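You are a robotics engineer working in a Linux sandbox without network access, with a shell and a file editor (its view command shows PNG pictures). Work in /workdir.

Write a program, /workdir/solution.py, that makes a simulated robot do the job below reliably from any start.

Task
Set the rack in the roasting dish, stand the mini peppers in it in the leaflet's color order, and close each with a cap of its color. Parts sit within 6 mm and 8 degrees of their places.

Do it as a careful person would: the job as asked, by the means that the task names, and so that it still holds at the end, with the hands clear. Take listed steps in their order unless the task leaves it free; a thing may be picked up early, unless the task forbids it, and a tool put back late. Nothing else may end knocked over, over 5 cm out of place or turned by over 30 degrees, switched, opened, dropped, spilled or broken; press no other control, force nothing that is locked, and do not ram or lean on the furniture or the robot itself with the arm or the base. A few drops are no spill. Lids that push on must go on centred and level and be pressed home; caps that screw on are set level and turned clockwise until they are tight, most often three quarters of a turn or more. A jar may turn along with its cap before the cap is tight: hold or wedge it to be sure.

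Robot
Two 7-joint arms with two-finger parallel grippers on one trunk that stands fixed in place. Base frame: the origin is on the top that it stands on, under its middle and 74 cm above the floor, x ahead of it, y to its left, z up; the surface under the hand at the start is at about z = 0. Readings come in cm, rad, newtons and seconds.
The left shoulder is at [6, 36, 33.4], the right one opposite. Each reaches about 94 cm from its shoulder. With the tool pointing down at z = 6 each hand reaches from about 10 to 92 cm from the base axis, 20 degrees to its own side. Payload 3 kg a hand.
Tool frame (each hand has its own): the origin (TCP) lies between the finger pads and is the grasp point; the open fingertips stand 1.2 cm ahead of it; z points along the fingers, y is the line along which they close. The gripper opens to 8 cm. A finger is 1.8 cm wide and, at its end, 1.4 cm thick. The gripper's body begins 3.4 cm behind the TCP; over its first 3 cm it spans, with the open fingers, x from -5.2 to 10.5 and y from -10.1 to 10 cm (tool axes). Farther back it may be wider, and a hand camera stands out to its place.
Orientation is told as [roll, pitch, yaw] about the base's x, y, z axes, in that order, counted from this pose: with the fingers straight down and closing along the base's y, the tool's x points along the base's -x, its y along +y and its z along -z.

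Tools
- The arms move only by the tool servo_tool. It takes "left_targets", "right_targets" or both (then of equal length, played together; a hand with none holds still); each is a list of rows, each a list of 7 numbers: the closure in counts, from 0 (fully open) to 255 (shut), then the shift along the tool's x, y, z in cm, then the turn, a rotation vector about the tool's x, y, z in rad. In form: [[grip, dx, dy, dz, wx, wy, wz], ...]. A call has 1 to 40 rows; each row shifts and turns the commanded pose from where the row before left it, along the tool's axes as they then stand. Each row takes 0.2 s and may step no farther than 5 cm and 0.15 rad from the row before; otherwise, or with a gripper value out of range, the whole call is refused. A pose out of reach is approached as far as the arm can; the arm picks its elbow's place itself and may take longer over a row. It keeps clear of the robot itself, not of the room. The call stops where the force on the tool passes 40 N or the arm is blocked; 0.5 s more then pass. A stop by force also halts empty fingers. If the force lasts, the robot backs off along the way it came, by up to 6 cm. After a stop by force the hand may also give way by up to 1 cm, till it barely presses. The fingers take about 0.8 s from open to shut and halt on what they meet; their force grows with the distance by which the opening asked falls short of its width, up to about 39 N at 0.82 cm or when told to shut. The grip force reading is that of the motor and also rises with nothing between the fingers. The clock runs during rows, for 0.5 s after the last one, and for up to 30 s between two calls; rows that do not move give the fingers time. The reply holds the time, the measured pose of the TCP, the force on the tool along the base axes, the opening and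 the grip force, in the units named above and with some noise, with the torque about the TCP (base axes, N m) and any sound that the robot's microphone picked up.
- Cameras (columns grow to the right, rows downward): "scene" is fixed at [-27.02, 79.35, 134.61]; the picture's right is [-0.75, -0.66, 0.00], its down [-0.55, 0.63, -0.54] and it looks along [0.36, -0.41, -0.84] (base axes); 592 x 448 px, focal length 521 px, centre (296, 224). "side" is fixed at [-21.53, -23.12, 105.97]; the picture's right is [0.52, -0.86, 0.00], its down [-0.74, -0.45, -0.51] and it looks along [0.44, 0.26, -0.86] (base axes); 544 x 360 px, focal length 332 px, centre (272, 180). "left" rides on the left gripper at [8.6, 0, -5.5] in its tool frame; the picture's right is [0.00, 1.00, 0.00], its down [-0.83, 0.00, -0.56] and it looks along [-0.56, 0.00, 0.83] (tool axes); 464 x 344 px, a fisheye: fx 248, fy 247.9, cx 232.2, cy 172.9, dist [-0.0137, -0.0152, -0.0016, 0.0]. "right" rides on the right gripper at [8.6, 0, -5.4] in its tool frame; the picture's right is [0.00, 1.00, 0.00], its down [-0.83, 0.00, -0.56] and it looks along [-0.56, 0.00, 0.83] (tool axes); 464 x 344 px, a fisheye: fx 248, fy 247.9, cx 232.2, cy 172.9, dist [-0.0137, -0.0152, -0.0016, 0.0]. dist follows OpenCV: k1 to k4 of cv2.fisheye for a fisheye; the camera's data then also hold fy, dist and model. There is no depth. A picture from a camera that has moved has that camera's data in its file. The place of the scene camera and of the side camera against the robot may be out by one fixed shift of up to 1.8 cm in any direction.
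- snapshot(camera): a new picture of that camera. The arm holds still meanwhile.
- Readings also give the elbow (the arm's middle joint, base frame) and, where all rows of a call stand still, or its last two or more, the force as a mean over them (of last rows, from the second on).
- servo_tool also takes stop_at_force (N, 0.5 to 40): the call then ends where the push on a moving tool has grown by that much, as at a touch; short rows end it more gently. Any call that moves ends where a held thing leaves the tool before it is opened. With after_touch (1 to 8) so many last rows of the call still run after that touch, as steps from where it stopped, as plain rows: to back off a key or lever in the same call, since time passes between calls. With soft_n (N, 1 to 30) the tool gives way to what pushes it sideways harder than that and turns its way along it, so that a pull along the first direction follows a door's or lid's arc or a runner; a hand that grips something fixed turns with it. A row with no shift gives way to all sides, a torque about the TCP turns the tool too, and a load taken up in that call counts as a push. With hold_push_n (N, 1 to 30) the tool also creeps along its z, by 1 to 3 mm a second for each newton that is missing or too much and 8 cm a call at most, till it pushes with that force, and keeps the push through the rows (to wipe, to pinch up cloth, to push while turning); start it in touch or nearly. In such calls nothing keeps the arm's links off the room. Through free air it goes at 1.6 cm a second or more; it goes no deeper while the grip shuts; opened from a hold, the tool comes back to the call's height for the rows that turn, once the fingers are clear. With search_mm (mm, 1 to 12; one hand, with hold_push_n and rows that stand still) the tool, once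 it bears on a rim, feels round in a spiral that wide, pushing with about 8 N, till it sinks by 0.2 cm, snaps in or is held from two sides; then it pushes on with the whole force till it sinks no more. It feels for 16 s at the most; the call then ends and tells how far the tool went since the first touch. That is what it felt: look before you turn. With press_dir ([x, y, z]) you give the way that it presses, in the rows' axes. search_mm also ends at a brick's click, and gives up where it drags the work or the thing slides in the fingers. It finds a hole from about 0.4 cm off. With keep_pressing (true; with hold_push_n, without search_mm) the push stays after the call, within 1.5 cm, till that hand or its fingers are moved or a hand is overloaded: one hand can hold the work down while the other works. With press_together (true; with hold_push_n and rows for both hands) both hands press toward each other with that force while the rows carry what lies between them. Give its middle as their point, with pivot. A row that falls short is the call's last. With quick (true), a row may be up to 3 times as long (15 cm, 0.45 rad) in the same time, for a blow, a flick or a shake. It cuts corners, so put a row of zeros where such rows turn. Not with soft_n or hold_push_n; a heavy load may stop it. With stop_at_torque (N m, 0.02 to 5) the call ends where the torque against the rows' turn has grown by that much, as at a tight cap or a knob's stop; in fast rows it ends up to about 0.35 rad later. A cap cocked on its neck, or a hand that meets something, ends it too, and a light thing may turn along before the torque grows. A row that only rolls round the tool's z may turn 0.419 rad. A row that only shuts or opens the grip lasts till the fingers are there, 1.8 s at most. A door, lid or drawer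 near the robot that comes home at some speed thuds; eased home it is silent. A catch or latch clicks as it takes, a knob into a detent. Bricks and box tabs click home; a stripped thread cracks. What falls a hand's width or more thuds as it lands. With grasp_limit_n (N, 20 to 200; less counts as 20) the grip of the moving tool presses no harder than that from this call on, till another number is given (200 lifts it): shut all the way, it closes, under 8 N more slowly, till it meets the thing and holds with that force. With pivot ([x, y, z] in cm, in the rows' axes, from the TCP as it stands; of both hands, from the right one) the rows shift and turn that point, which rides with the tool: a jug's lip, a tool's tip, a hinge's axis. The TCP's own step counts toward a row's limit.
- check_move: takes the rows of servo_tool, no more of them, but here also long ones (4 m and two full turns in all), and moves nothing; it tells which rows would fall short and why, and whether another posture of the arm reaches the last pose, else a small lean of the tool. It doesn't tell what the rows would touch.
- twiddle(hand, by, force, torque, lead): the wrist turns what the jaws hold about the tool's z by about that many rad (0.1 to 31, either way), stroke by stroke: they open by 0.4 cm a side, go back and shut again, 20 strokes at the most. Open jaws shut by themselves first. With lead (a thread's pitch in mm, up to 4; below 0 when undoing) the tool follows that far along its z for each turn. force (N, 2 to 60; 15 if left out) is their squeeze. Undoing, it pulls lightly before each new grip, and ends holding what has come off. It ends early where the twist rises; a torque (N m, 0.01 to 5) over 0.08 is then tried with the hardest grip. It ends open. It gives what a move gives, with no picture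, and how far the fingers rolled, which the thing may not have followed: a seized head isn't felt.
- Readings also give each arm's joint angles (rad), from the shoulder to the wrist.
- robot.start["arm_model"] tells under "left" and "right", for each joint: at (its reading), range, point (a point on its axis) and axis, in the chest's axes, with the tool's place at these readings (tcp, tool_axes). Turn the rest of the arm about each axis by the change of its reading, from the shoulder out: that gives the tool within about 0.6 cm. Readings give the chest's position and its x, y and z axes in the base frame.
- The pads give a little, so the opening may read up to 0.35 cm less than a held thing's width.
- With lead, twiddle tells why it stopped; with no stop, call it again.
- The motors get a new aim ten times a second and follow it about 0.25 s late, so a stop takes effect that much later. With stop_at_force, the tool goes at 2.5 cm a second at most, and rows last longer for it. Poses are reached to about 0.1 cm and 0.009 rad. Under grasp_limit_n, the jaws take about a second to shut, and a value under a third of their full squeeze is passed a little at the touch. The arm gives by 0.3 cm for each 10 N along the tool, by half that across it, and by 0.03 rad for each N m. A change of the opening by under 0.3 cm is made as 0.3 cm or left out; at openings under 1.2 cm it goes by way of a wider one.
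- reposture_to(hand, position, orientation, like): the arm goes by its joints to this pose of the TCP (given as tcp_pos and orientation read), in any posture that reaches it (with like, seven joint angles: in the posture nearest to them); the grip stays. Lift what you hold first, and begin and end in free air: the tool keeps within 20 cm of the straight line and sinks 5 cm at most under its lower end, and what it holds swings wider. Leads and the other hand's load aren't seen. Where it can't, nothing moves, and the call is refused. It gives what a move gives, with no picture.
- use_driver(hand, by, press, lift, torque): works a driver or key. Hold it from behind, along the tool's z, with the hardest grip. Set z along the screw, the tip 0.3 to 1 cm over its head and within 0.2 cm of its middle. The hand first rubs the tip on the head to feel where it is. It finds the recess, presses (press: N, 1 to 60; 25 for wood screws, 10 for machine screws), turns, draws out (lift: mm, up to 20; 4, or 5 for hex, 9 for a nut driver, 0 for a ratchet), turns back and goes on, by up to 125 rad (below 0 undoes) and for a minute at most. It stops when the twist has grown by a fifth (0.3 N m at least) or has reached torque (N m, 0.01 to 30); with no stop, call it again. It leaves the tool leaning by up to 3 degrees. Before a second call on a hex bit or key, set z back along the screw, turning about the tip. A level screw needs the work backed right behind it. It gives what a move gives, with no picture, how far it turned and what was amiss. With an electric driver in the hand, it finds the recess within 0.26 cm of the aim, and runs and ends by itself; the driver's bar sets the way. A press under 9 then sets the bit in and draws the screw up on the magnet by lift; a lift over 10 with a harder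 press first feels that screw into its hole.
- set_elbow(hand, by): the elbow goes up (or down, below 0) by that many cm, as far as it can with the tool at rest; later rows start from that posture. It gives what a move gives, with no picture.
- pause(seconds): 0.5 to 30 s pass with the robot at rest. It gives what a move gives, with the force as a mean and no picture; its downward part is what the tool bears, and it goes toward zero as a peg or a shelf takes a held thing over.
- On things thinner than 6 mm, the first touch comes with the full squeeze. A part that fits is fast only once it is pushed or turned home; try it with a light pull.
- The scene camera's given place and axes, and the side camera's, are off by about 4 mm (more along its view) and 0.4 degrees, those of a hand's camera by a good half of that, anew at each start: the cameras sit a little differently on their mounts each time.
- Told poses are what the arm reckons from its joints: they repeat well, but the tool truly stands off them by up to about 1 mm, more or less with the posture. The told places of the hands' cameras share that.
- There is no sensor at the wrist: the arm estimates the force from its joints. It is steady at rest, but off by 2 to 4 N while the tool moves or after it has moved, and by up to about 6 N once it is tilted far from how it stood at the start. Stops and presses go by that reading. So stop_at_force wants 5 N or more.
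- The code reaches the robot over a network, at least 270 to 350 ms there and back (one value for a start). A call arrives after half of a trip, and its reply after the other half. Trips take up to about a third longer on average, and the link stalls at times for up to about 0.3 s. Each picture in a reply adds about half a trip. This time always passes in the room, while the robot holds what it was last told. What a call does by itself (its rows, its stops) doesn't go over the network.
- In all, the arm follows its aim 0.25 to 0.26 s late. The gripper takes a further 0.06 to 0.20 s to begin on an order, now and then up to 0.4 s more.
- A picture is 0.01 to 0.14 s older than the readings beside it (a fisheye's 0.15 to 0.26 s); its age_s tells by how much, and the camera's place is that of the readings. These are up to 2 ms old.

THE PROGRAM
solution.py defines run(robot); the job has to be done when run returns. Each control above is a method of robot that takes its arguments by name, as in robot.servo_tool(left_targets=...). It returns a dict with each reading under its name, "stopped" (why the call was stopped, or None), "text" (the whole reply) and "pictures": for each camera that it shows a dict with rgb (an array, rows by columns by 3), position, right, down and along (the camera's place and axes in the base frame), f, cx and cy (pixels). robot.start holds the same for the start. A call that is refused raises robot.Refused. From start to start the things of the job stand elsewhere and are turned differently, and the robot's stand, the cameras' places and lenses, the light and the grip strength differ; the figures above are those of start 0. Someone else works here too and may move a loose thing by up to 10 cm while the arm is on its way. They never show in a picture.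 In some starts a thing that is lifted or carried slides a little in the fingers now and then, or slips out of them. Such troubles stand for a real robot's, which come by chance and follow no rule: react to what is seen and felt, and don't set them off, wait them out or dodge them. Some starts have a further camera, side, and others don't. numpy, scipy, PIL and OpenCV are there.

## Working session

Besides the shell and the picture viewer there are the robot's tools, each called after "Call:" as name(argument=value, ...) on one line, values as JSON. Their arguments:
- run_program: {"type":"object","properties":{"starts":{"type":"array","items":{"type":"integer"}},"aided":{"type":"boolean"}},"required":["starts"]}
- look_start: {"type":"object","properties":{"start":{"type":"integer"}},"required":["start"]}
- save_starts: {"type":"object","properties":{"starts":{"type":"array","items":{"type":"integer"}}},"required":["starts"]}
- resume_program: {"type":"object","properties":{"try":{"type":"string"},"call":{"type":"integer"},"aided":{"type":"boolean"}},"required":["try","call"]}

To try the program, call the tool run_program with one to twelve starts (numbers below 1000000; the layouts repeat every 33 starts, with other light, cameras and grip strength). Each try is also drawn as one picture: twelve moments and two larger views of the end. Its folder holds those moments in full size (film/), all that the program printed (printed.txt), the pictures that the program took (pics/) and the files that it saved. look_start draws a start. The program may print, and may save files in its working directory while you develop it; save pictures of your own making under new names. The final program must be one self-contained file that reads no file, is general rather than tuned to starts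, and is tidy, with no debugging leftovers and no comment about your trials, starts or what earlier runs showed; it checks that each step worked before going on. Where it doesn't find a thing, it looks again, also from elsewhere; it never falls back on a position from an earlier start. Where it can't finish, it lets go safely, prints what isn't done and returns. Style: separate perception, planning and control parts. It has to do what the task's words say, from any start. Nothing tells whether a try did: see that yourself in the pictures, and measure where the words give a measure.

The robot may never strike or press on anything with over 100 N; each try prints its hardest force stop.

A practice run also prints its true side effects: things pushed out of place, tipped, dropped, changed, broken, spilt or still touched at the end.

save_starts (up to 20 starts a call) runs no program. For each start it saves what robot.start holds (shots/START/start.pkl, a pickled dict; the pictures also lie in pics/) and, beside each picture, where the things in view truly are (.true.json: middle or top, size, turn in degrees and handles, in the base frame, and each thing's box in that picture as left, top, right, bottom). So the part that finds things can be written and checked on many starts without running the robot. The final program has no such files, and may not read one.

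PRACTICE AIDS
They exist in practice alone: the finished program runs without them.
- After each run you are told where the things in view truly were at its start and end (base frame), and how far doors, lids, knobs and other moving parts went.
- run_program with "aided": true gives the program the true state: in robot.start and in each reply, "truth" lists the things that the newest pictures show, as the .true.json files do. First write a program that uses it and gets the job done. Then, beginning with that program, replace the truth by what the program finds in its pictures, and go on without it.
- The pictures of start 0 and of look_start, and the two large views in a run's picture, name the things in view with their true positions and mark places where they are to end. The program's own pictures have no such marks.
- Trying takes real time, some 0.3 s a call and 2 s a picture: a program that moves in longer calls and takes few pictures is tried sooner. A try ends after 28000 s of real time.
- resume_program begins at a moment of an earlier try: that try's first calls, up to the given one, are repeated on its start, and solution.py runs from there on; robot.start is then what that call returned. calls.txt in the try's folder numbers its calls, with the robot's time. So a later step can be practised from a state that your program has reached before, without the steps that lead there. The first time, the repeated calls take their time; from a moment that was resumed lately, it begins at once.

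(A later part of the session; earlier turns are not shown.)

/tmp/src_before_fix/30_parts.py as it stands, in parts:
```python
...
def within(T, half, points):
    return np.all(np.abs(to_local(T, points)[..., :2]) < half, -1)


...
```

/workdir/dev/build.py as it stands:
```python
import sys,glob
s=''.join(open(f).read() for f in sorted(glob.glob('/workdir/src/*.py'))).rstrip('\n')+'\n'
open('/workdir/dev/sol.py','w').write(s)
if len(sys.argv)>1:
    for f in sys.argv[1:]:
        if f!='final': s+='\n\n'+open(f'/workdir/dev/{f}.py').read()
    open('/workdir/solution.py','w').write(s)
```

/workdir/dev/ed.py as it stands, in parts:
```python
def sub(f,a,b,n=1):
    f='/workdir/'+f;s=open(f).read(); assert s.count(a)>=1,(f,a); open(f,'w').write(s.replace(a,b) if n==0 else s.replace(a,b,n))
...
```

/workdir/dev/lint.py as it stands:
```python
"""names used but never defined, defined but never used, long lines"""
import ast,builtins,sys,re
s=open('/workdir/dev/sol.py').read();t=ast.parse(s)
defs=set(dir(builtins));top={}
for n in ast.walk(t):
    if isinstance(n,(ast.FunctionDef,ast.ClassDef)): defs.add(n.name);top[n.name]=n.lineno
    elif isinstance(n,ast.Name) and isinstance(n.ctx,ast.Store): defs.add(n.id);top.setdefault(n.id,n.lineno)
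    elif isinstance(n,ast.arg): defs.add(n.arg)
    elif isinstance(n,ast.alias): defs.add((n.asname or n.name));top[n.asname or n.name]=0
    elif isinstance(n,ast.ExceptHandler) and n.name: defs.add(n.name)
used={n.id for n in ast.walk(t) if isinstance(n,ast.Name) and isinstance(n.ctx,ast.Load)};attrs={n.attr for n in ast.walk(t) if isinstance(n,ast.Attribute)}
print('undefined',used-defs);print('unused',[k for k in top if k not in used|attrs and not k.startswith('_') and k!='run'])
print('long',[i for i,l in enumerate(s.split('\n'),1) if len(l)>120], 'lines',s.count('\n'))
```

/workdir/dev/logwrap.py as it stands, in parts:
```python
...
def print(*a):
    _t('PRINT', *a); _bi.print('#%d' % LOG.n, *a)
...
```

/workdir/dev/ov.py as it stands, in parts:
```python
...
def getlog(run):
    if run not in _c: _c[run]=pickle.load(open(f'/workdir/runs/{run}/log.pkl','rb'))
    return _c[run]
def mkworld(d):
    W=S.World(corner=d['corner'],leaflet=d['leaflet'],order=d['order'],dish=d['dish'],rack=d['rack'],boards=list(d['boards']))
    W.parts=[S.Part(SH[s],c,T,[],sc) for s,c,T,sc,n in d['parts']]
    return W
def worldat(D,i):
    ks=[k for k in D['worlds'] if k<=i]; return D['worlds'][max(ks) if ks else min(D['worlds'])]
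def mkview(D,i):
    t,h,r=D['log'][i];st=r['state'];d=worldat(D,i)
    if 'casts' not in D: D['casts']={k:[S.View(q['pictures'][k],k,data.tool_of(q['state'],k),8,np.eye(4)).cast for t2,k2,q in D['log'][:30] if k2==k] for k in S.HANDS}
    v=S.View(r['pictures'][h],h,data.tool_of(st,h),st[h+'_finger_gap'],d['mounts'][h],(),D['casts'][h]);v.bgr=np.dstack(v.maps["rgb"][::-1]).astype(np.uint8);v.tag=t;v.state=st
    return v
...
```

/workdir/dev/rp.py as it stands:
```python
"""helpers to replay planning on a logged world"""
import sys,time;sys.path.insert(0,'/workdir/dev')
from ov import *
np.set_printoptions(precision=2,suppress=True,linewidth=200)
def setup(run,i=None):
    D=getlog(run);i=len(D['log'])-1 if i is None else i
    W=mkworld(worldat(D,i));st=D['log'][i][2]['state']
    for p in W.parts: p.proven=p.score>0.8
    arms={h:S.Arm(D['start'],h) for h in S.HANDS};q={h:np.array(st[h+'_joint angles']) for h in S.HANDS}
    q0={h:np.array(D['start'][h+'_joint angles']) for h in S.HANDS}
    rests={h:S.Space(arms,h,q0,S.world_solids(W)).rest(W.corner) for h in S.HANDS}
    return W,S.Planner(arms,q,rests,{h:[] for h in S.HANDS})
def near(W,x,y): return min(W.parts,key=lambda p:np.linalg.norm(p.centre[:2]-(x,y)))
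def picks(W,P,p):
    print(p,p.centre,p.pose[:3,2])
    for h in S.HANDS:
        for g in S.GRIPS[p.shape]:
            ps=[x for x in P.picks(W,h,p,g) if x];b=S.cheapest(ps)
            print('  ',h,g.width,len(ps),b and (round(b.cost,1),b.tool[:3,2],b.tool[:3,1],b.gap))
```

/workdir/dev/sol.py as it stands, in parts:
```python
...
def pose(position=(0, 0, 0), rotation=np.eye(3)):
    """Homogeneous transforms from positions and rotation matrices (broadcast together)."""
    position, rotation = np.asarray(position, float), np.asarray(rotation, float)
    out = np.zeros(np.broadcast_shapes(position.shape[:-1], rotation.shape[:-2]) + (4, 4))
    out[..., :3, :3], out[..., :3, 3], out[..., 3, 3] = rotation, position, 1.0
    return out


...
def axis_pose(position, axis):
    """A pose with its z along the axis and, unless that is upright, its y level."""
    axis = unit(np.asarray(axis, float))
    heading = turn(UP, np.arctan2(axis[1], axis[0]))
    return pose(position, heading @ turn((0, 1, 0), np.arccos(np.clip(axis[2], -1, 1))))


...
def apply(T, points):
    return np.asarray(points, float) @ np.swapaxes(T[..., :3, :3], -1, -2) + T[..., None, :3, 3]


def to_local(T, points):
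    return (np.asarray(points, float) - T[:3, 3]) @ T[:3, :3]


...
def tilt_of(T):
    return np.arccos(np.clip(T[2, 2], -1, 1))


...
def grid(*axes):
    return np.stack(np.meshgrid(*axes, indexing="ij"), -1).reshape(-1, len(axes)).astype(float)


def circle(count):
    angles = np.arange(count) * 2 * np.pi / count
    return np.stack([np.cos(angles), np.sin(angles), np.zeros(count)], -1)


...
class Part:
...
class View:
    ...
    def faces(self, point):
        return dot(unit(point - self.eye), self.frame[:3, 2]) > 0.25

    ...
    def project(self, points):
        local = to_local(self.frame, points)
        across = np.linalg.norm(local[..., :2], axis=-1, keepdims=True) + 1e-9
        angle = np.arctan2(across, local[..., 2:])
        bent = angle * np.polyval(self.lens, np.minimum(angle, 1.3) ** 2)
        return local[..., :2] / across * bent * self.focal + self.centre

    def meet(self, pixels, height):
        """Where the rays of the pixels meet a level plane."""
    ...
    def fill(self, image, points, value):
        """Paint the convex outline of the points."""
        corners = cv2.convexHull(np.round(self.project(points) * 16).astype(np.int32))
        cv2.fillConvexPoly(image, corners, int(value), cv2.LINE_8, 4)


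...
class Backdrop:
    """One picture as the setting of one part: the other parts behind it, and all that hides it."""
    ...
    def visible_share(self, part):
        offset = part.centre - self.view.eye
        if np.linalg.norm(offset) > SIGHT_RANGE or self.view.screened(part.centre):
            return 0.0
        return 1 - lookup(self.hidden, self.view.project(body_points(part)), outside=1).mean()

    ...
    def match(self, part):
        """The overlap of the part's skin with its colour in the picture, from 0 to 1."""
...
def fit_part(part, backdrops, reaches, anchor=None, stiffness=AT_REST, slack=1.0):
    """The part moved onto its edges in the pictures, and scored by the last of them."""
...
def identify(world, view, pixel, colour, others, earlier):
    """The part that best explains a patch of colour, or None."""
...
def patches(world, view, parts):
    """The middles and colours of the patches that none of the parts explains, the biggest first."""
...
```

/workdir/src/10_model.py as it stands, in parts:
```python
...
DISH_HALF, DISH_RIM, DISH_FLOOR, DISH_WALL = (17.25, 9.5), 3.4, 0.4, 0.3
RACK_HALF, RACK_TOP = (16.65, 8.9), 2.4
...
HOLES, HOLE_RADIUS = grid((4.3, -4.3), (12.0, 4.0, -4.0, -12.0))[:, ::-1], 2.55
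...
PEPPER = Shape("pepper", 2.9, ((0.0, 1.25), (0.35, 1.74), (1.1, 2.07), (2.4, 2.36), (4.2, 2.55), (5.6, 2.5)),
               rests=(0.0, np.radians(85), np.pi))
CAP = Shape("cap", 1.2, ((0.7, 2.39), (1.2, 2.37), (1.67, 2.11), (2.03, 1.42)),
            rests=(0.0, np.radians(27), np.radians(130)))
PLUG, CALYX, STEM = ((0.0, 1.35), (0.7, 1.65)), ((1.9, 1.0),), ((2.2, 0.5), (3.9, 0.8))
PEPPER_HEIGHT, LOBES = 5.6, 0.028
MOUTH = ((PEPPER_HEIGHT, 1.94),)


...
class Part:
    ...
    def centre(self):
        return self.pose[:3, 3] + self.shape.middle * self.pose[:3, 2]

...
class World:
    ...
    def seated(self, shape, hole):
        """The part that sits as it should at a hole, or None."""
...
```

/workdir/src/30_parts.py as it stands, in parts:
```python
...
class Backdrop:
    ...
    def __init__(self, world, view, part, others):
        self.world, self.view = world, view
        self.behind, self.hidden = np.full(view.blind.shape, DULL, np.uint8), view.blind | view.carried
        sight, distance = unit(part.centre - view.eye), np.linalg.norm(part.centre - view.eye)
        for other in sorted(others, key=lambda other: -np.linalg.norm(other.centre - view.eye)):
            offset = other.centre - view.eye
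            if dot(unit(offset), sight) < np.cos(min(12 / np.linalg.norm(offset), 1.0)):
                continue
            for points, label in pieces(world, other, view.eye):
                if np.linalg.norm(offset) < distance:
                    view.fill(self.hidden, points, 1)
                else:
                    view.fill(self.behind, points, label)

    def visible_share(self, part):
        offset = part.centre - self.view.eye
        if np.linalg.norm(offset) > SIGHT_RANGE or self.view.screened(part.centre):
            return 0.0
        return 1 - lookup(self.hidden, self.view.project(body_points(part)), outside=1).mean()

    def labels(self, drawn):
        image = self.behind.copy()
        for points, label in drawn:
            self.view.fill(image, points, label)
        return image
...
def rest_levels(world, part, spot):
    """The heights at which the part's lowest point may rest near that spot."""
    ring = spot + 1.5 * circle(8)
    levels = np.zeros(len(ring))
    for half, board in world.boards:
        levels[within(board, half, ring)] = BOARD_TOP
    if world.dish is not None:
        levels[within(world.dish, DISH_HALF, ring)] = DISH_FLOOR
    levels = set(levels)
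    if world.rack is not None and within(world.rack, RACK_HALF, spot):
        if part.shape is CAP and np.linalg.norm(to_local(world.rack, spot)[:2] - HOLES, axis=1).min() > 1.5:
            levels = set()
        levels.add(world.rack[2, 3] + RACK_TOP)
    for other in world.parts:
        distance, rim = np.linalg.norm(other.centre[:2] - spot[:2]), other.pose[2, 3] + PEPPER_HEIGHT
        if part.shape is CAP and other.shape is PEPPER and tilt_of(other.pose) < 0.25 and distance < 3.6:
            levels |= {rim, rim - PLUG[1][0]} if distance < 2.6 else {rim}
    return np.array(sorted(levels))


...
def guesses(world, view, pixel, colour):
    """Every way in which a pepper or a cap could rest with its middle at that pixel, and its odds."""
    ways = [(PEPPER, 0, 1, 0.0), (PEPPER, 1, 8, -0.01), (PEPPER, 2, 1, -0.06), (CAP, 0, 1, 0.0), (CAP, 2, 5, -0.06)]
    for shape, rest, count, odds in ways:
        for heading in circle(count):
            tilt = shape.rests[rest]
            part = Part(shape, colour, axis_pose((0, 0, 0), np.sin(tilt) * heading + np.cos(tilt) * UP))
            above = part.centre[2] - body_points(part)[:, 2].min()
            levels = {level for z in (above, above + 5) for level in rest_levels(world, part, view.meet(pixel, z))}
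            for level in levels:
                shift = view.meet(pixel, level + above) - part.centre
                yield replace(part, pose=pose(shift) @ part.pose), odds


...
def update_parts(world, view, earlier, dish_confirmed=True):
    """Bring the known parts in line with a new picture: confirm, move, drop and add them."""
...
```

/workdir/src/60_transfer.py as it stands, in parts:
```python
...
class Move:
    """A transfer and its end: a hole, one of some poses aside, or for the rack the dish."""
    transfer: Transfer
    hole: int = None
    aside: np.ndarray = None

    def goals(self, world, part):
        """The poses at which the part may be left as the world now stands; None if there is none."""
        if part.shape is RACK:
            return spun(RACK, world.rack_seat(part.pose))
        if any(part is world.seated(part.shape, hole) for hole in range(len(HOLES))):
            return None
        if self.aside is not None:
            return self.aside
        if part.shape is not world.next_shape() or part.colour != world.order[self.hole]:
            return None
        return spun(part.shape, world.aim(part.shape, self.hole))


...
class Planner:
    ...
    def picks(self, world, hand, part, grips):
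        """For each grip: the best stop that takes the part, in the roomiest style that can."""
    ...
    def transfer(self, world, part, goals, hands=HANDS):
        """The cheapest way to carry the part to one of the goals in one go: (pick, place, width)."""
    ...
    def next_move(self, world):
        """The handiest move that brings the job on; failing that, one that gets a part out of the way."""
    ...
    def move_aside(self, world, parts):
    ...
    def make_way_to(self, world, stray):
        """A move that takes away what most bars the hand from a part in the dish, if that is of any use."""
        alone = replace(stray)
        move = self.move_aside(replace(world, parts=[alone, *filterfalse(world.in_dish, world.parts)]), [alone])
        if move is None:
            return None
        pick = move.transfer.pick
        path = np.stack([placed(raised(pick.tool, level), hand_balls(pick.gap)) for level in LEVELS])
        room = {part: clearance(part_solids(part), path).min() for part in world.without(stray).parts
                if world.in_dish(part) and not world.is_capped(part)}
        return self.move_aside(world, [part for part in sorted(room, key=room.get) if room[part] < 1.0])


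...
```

View /workdir/view/a.png

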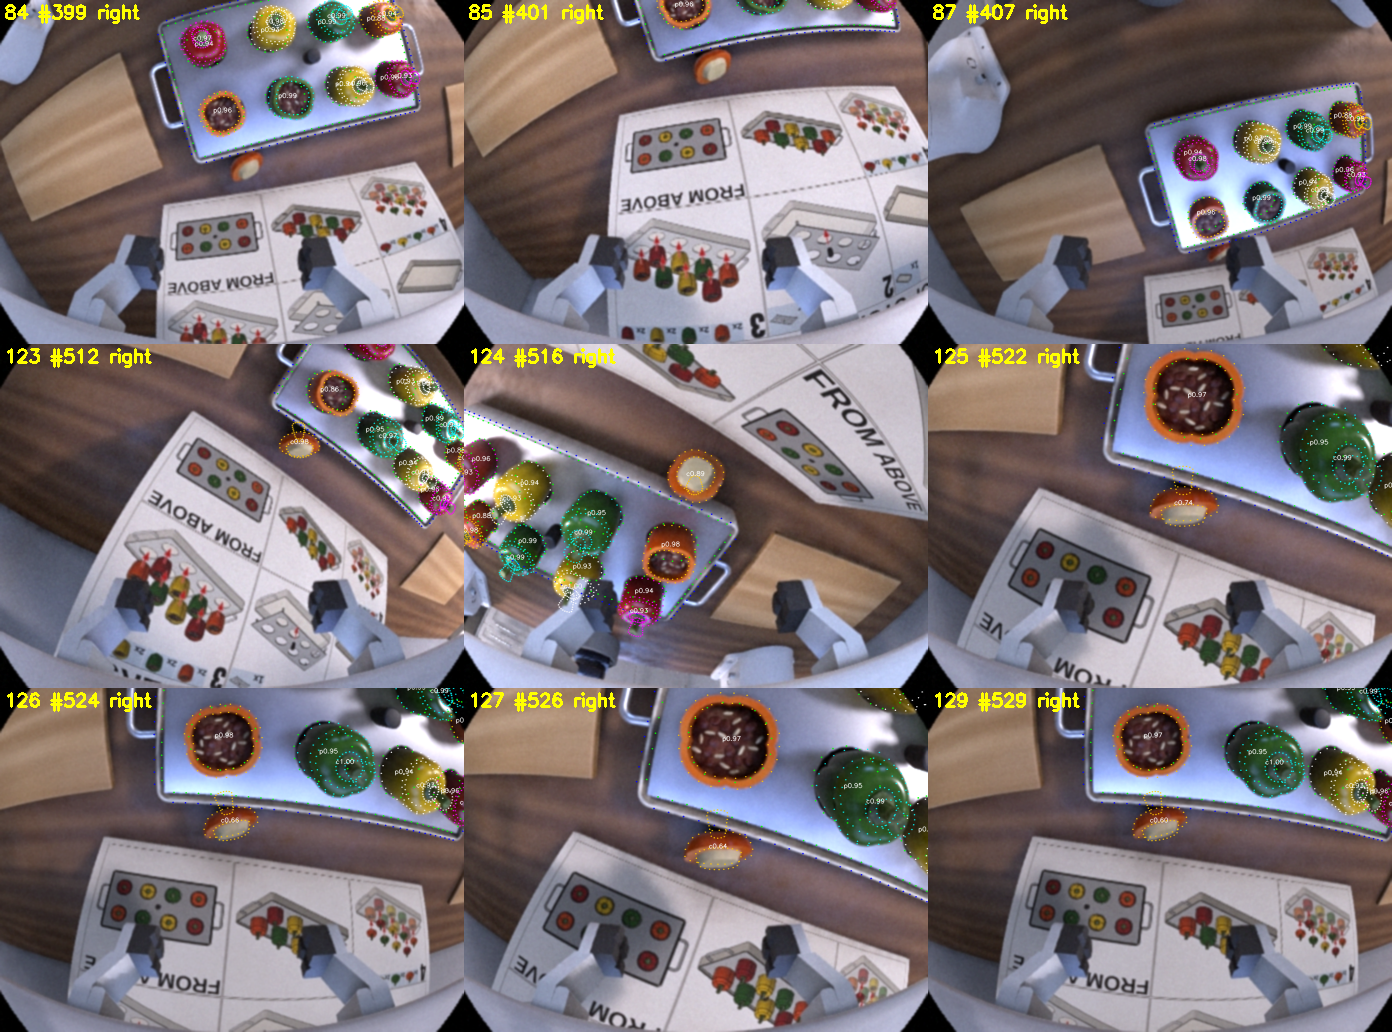

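```bash
cd /workdir; ls dev; sed -n 60,199p src/20_view.py; cat dev/ed.py
```

```text
base.py
bias.pkl
bias.py
build.py
bump.py
cam.py
caps.py
cock.py
cock2.py
colstat.py
data.py
drag.py
drop.py
e1.py
e2.py
e3.py
e4.py
e5.py
e6.py
e7.py
e8.py
ed.py
evalone.py
evalparts.py
fitrule.py
fitshape.py
hits.sh
insp.py
judge.py
kin.py
labels.py
lint.py
logwrap.py
maps.py
mksurv.py
mlp.py
mont.py
mounts.pkl
ov.py
parts.pkl
q.py
q2.py
rp.py
scatter.py
showlog.py
sol.py
stray.py
summ.py
surv.py
survtest.py
t1.py
t2.py
tr.sh
wb.py
wire.py
worlds.pkl
x.py
    The camera's colour cast, as seen on the gripper's pale body now and before, is taken out of its maps.
    """

    def __init__(self, picture, hand, tool, gap, mount, screens=(), casts=()):
        axes = np.array([picture["right"], picture["down"], picture["along"]], float).T
        self.hand, self.tool, self.screens = hand, tool, list(screens)
        self.told = pose(picture["position"], Rotation.from_matrix(axes).as_matrix())
        self.frame = self.told @ mount
        self.focal = np.array([picture["f"], picture["fy"]], float)
        self.centre = np.array([picture["cx"], picture["cy"]], float)
        self.lens = np.r_[np.asarray(picture["dist"], float)[::-1], 1.0]

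        self.image = np.array(picture["rgb"])
        patch = np.array([lookup(channel, self.project(apply(tool, PALE_PATCH))) for channel in smooth(self.image)]) + 1
        patch = patch[:, (patch.min(0) > 15) & (patch.max(0) < 250)]
        self.cast = np.median(patch / patch[1], 1) / PALE if patch.size else np.ones(3)
        self.balance = np.median([*casts, self.cast], 0).astype(np.float32)

        rows, columns = np.indices(self.image.shape[:2])
        self.blind = (np.hypot(columns - self.centre[0], rows - self.centre[1]) > self.focal[0]).astype(np.uint8)
        self.carried, self.crowded = np.zeros_like(self.blind), np.zeros_like(self.blind)
        for hull in finger_hulls(gap):
            self.fill(self.blind, apply(tool, hull), 1)

    @property
    def eye(self):
        return self.frame[:3, 3]

    @property
    def maps(self):
        return maps_of(self)

    def faces(self, point):
        return dot(unit(point - self.eye), self.frame[:3, 2]) > 0.25

    def screened(self, points):
        """Whether one of the solids that the picture was told of hides each point."""
        rays = np.linspace(self.eye, points, 16)[1:-1]
        return np.any([solid.distance(rays).min(0) < 1.0 for solid in self.screens], axis=0)

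    def project(self, points):
        local = to_local(self.frame, points)
        across = np.linalg.norm(local[..., :2], axis=-1, keepdims=True) + 1e-9
        angle = np.arctan2(across, local[..., 2:])
        bent = angle * np.polyval(self.lens, np.minimum(angle, 1.3) ** 2)
        return local[..., :2] / across * bent * self.focal + self.centre

    def meet(self, pixels, height):
        """Where the rays of the pixels meet a level plane."""
        flat = (np.asarray(pixels, float) - self.centre) / self.focal
        bent = angle = np.linalg.norm(flat, axis=-1, keepdims=True) + 1e-9
        for _ in range(5):
            angle = bent / np.polyval(self.lens, angle ** 2)
        rays = np.concatenate([flat / bent * np.sin(angle), np.cos(angle)], -1) @ self.frame[:3, :3].T
        return self.eye + rays * (height - self.eye[2]) / np.minimum(rays[..., 2:], -1e-3)

    def fill(self, image, points, value):
        """Paint the convex outline of the points."""
        corners = cv2.convexHull(np.round(self.project(points) * 16).astype(np.int32))
        cv2.fillConvexPoly(image, corners, int(value), cv2.LINE_8, 4)


def lookup(image, pixels, outside=0, order=0):
    return map_coordinates(image, (pixels[..., 1], pixels[..., 0]), order=order, cval=outside)


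def falls(image, spots):
    """By how much the image falls at each spot of some search lines."""
    return -8.0 * gaussian_filter1d(lookup(image, spots, order=1), 1.6, axis=-1, order=1, mode="nearest")


def edge_offsets(fall, steps):
    """For each search line: where its nearest strong fall is, and how clear that is."""
    best = np.argmax((np.minimum(fall, 0.3 + 0.3 * fall) * np.exp(-(steps / steps[-1]) ** 2))[:, 1:-1], -1) + 1
    rows = np.arange(len(best))
    for _ in range(3):
        best = np.clip(best + np.sign(fall[rows, best + 1] - fall[rows, best - 1]).astype(int)
                       * (np.maximum(fall[rows, best + 1], fall[rows, best - 1]) > fall[rows, best]), 1, len(steps) - 2)
    before, peak, after = (fall[rows, best + shift] for shift in (-1, 0, 1))
    between = np.clip(0.5 * (before - after) / np.minimum(before - 2 * peak + after, -1e-6), -1, 1)
    return steps[best] + between * (steps[1] - steps[0]), ramp(peak, 0.04, 0.25)


@dataclass
class Edges:
    """Points of a model, and how far (cm, along normal) a picture's edges lie from them."""
    view: View
    points: np.ndarray
    normals: np.ndarray
    offsets: np.ndarray
    clarity: np.ndarray
    weights: np.ndarray

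    def levers(self, origin):
        return np.c_[self.normals, np.cross(self.points - origin, self.normals)]


def find_edges(view, points, normals, reach, signal):
    """Search across a contour. normals point out of it and across the line of sight."""
    pixels = view.project(points)
    per_cm = (view.project(points + 0.1 * normals) - pixels) / 0.1
    scale = np.linalg.norm(per_cm, axis=-1)
    half = int(2 * (reach * np.median(scale) + 3))
    steps = np.arange(-half, half + 1) / 2
    offsets, clarity = edge_offsets(signal(pixels[:, None] + steps[:, None] * unit(per_cm)[:, None]), steps)
    return Edges(view, points, normals, offsets / scale, clarity, clarity / (0.15 ** 2 + (1.5 / scale) ** 2))


def least_squares(rows, found, stiffness, pull, reach):
    """The step that best explains the offsets of the edges found, discounting outliers, against a spring."""
    offsets, weights = np.concatenate([e.offsets for e in found]), np.concatenate([e.weights for e in found])
    step = np.zeros(rows.shape[1])
    for width in (2.0, 1.0, 0.6, 0.4):
        trust = weights / (1 + ((offsets - rows @ step) / (width * reach)) ** 2) ** 2
        step = np.linalg.solve(rows.T * trust @ rows + stiffness, rows.T @ (trust * offsets) + stiffness @ pull)
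    return step


def difference(T, start):
    """The change that nudged() needs to take the start to the pose."""
    return np.r_[T[:3, 3] - start[:3, 3], Rotation.from_matrix(T[:3, :3] @ start[:3, :3].T).as_rotvec()]


def springs(shift, spin, axes=np.eye(3)):
    """A stiffness that lets a pose move by about so much along and about the given axes."""
    both = np.kron(np.eye(2), axes)
    return both @ np.diag(1 / np.r_[shift, spin] ** 2) @ both.T


def fit_pose(T, gather, anchor, stiffness, reaches):
    """Move a pose onto the edges that gather(pose, reach) finds; springs tie it to anchor(pose)."""
    for reach in reaches:
        found = gather(T, reach)
        if not found:
            break
        rows = np.vstack([e.levers(T[:3, 3]) for e in found])
        T = nudged(T, least_squares(rows, found, stiffness, difference(anchor(T), T), reach))
    return T


def sub(f,a,b,n=1):
    f='/workdir/'+f;s=open(f).read(); assert s.count(a)>=1,(f,a); open(f,'w').write(s.replace(a,b) if n==0 else s.replace(a,b,n))
def between(f,a,b,new):
    """replace from the start of a up to (not including) b"""
    f='/workdir/'+f;s=open(f).read();i=s.index(a);j=s.index(b,i) if b else len(s);open(f,'w').write(s[:i]+new+s[j:])
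```

```bash
cd /workdir/dev; export OMP_NUM_THREADS=1; rm -rf /tmp/src_036; cp -r ../src /tmp/src_036; cat > x.py <<'E'
from ed import *
sub('src/60_transfer.py','''    aside: np.ndarray = None

    def goals''','''    aside: np.ndarray = None
    bars: bool = False          # the part may well be in its place, but bars the way to another

    def goals''')
sub('src/60_transfer.py','''        if any(part is world.seated(part.shape, hole) for hole in range(len(HOLES))):''','''        if not self.bars and any(part is world.seated(part.shape, hole) for hole in range(len(HOLES))):''')
sub('src/60_transfer.py','''        return self.move_aside(world, [part for part in sorted(room, key=room.get) if room[part] < 1.0])
''','''        move = self.move_aside(world, [part for part in sorted(room, key=room.get) if room[part] < 1.0])
        return move and replace(move, bars=True)
''')
sub('src/30_parts.py','''        if part.shape is CAP and np.linalg.norm(to_local(world.rack, spot)[:2] - HOLES, axis=1).min() > 1.5:
            levels = set()
        levels.add(world.rack[2, 3] + RACK_TOP)
''','''        over_a_hole = np.linalg.norm(to_local(world.rack, spot)[:2] - HOLES, axis=1).min() < 1.5
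        may_sink = over_a_hole if part.shape is CAP else abs(part.pose[2, 2]) > 0.5
        levels = (levels if may_sink else set()) | {world.rack[2, 3] + RACK_TOP}
''')
sub('src/30_parts.py','''    ways = [(PEPPER, 0, 1, 0.0), (PEPPER, 1, 8, -0.01), (PEPPER, 2, 1, -0.06), (CAP, 0, 1, 0.0), (CAP, 2, 5, -0.06)]
    for shape, rest, count, odds in ways:
        for heading in circle(count):
            tilt = shape.rests[rest]
            part''','''    ways = [(PEPPER, 0.0, 1, 0.0), (PEPPER, PEPPER.rests[1], 8, -0.01), (PEPPER, np.pi, 1, -0.06),
            (CAP, 0.0, 1, 0.0), (CAP, CAP.rests[2], 5, -0.06)]
    if world.rack is not None and within(world.rack, RACK_HALF, view.meet(pixel, 3.5)):
        ways.append((PEPPER, HOLE_LEAN, 6, 0.1))
    for shape, tilt, count, odds in ways:
        for heading in circle(count):
            part''')
sub('src/10_model.py','''PEPPER_HEIGHT, LOBES = 5.6, 0.028
''','''PEPPER_HEIGHT, LOBES = 5.6, 0.028
HOLE_LEAN = np.radians(40)      # of a pepper that has toppled against the edge of a hole
''')
sub('src/30_parts.py','''                    view.fill(self.behind, points, label)

''','''                    view.fill(self.behind, points, label)
        if world.dish is not None and within(world.dish, np.add(DISH_HALF, 5.0), part.centre):
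            self.hide_behind_dish(part)

    def hide_behind_dish(self, part):
        dish, corner = self.world.dish, np.array([*DISH_HALF, DISH_RIM])
        spot, eye = to_local(dish, part.centre), to_local(dish, self.view.eye)
        if np.any((np.abs(spot) > corner) & (eye * np.sign(spot) < corner)):
            nearby = np.clip(spot + grid((-5, 5), (-5, 5), (-9, 9)), corner * (-1, -1, 0), corner)
            self.view.fill(self.hidden, apply(dish, nearby), 1)

''')
E
python3 x.py; cd ..; python3 dev/build.py; cd dev; cat > q.py <<'E'
from rp import *
for run,xy,i0,idx in (('036_start281',(21.2,7.7),49,(49,50,51,52)),('036_start283',(40.7,-5.2),84,(84,85,86,87,123,124,125,126,127))):
    D=getlog(run);W,P=setup(run,i0)
    W.parts=[p for p in W.parts if np.linalg.norm(p.centre[:2]-xy)>3]
    rec=[]
    for i in idx:
        v=mkview(D,i);t=time.process_time();S.update_parts(W,v,rec);rec=rec[-3:]+[v]
        p=near(W,*xy);print(run,i,p,p.centre,np.degrees(S.tilt_of(p.pose)).round(),p.pose[:3,2],round(p.score,2),p.proven,len(p.views),'%.1fs'%(time.process_time()-t))
    picks(W,P,p)
    m=P.next_move(W);print(m and (m.transfer.part,m.hole,m.transfer.cost))
E
python3 q.py
```

```text
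036_start281 49 orange pepper [21.07  7.76  3.53] 40.0 [-0.48 -0.43  0.76] 0.98 False 1 0.4s
036_start281 50 orange pepper [21.11  7.79  3.45] 41.0 [-0.5  -0.43  0.75] 0.98 True 2 0.5s
036_start281 51 orange pepper [21.11  7.79  3.45] 41.0 [-0.5  -0.43  0.75] 0.98 True 2 0.3s
036_start281 52 orange pepper [21.11  7.79  3.45] 41.0 [-0.5  -0.43  0.75] 0.98 True 2 0.2s
orange pepper [21.11  7.79  3.45] [-0.5  -0.43  0.75]
   left 4.9 26 (np.float64(1.8), array([-0.12, -0.1 , -0.99]), array([-0.65,  0.76,  0.  ]), 7.300000000000001)
   left 5.6 0 None
   right 4.9 29 (np.float64(2.1), array([-0.12, -0.1 , -0.99]), array([-0.65,  0.76,  0.  ]), 7.300000000000001)
   right 5.6 0 None
(Part(shape=Shape(name='pepper', middle=2.9, profile=((0.0, 1.25), (0.35, 1.74), (1.1, 2.07), (2.4, 2.36), (4.2, 2.55), (5.6, 2.5)), rests=(0.0, np.float64(1.4835298641951802), 3.141592653589793)), colour='orange', pose=array([[-0.36,  0.78, -0.5 , 22.57],
       [-0.69, -0.59, -0.43,  9.02],
       [-0.63,  0.19,  0.75,  1.27],
       [ 0.  ,  0.  ,  0.  ,  1.  ]]), views=[<sol.View object at 0x7fe203decf50>, <sol.View object at 0x7fe1f2002e10>], score=np.float64(0.9798156740659516), proven=np.True_, tint=np.float32(425.40002)), None, np.float64(4.540030118507396))
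036_start283 84 orange pepper [33.73 -5.26  3.3 ] 0.0 [0. 0. 1.] 0.98 True 1 0.3s
036_start283 85 orange pepper [33.73 -5.26  3.3 ] 0.0 [0. 0. 1.] 0.98 True 1 0.8s
036_start283 86 orange pepper [33.71 -5.26  3.3 ] 0.0 [ 0. -0.  1.] 0.97 True 2 0.2s
036_start283 87 orange pepper [33.73 -5.26  3.3 ] 0.0 [ 0. -0.  1.] 0.89 True 3 0.3s
036_start283 123 orange cap [41.2 -4.9  2.2] 134.0 [-0.66 -0.29 -0.69] 0.96 True 2 1.1s
036_start283 124 orange cap [41.27 -4.84  2.04] 133.0 [-0.68 -0.25 -0.69] 0.89 True 3 0.3s
036_start283 125 orange cap [41.27 -4.84  2.04] 133.0 [-0.68 -0.25 -0.69] 0.79 True 3 0.6s
036_start283 126 orange cap [41.28 -4.84  2.03] 132.0 [-0.7  -0.26 -0.67] 0.98 True 3 0.3s
036_start283 127 orange cap [41.29 -4.84  2.06] 131.0 [-0.7  -0.27 -0.66] 0.83 True 3 0.2s
orange cap [41.29 -4.84  2.06] [-0.7  -0.27 -0.66]
   left 4.6 1 (np.float64(7.6), array([-0.26, -0.24, -0.93]), array([-0.19,  0.96, -0.19]), 6.0)
   right 4.6 1 (np.float64(7.2), array([-0.26, -0.24, -0.93]), array([-0.19,  0.96, -0.19]), 6.0)
(Part(shape=Shape(name='cap', middle=1.2, profile=((0.7, 2.39), (1.2, 2.37), (1.67, 2.11), (2.03, 1.42)), rests=(0.0, np.float64(0.47123889803846897), np.float64(2.2689280275926285))), colour='orange', pose=array([[ 0.57,  0.43, -0.7 , 42.13],
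       [ 0.35, -0.9 , -0.27, -4.52],
       [-0.74, -0.09, -0.66,  2.86],
       [ 0.  ,  0.  ,  0.  ,  1.  ]]), views=[<sol.View object at 0x7fe1efdc0110>, <sol.View object at 0x7fe1efdc01d0>, <sol.View object at 0x7fe1efdc04d0>], score=np.float64(0.8265693891720296), proven=np.True_, tint=np.float32(367.0)), None, np.float64(10.621890548987652))
```

```bash
cd /workdir/dev; export OMP_NUM_THREADS=1; cat > q.py <<'E'
from rp import *
run='036_start283';xy=(40.7,-5.2)
D=getlog(run)
T=S.axis_pose((42.13,-4.52,2.86),np.array([-0.7,-0.27,-0.66])/np.linalg.norm([-0.7,-0.27,-0.66]))
for i in range(84,124):
    W,P=None,None
    W=mkworld(worldat(D,i));W.parts=[p for p in W.parts if np.linalg.norm(p.centre[:2]-xy)>3]
    v=mkview(D,i);c=S.Part(S.CAP,'orange',T)
    if not v.faces(c.centre): continue
    b=S.Backdrop(W,v,c,W.parts);u=v.project(c.centre)
    if b.visible_share(c)<0.3: continue
    pa=[(px,co) for px,co in S.patches(W,v,W.parts) if np.linalg.norm(px-u)<20]
    f=S.fit_part(c,[b],(0.8,0.5,0.3))
    r=[S.identify(W,v,px,co,W.parts,[]) for px,co in pa]
    print(i,'dist %.0f share %.2f match %.2f fit %.2f'%(np.linalg.norm(v.eye-c.centre),b.visible_share(c),b.match(c),f.score),len(pa),[x and (str(x),x.centre,round(x.score,2)) for x in r])
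E
python3 q.py
```

```text
84 dist 33 share 0.88 match 0.59 fit 0.60 1 [None]
85 dist 29 share 0.93 match 0.59 fit 0.59 1 [None]
86 dist 37 share 0.83 match 0.92 fit 0.95 0 []
87 dist 39 share 0.40 match 0.95 fit 0.91 0 []
88 dist 37 share 0.82 match 0.89 fit 0.91 0 []
89 dist 39 share 0.90 match 0.93 fit 0.94 0 []
90 dist 41 share 0.88 match 0.93 fit 0.95 0 []
91 dist 49 share 0.39 match 0.61 fit 0.87 0 []
92 dist 45 share 1.00 match 0.76 fit 0.80 0 []
93 dist 50 share 0.88 match 0.93 fit 0.92 0 []
94 dist 53 share 0.88 match 0.89 fit 0.80 0 []
100 dist 26 share 0.75 match 0.96 fit 0.99 0 []
101 dist 26 share 0.76 match 0.97 fit 0.99 0 []
102 dist 34 share 0.88 match 0.93 fit 0.94 0 []
103 dist 36 share 0.87 match 0.90 fit 0.91 0 []
104 dist 38 share 0.88 match 0.94 fit 0.93 1 [('orange cap', array([41.08, -4.67,  2.37]), np.float64(0.93))]
105 dist 40 share 0.74 match 0.94 fit 0.97 0 []
106 dist 37 share 0.82 match 0.85 fit 0.89 0 []
107 dist 31 share 1.00 match 0.98 fit 0.96 0 []
108 dist 45 share 0.81 match 0.72 fit 0.60 0 []
110 dist 50 share 0.50 match 0.82 fit 0.86 0 []
112 dist 48 share 1.00 match 0.89 fit 0.94 0 []
117 dist 31 share 0.49 match 0.96 fit 0.95 0 []
118 dist 37 share 0.82 match 0.90 fit 0.90 0 []
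119 dist 37 share 0.82 match 0.89 fit 0.88 0 []
120 dist 40 share 0.74 match 0.95 fit 0.94 0 []
121 dist 36 share 0.84 match 0.91 fit 0.93 0 []
122 dist 45 share 0.80 match 0.67 fit 0.60 0 []
123 dist 31 share 0.95 match 0.98 fit 0.98 1 [('orange cap', array([41.21, -4.99,  2.4 ]), np.float64(0.98))]
```

```bash
cd /workdir; export OMP_NUM_THREADS=1; python3 dev/build.py logwrap drop; python3 dev/lint.py
```

```text
undefined set()
unused []
long [] lines 2620
```

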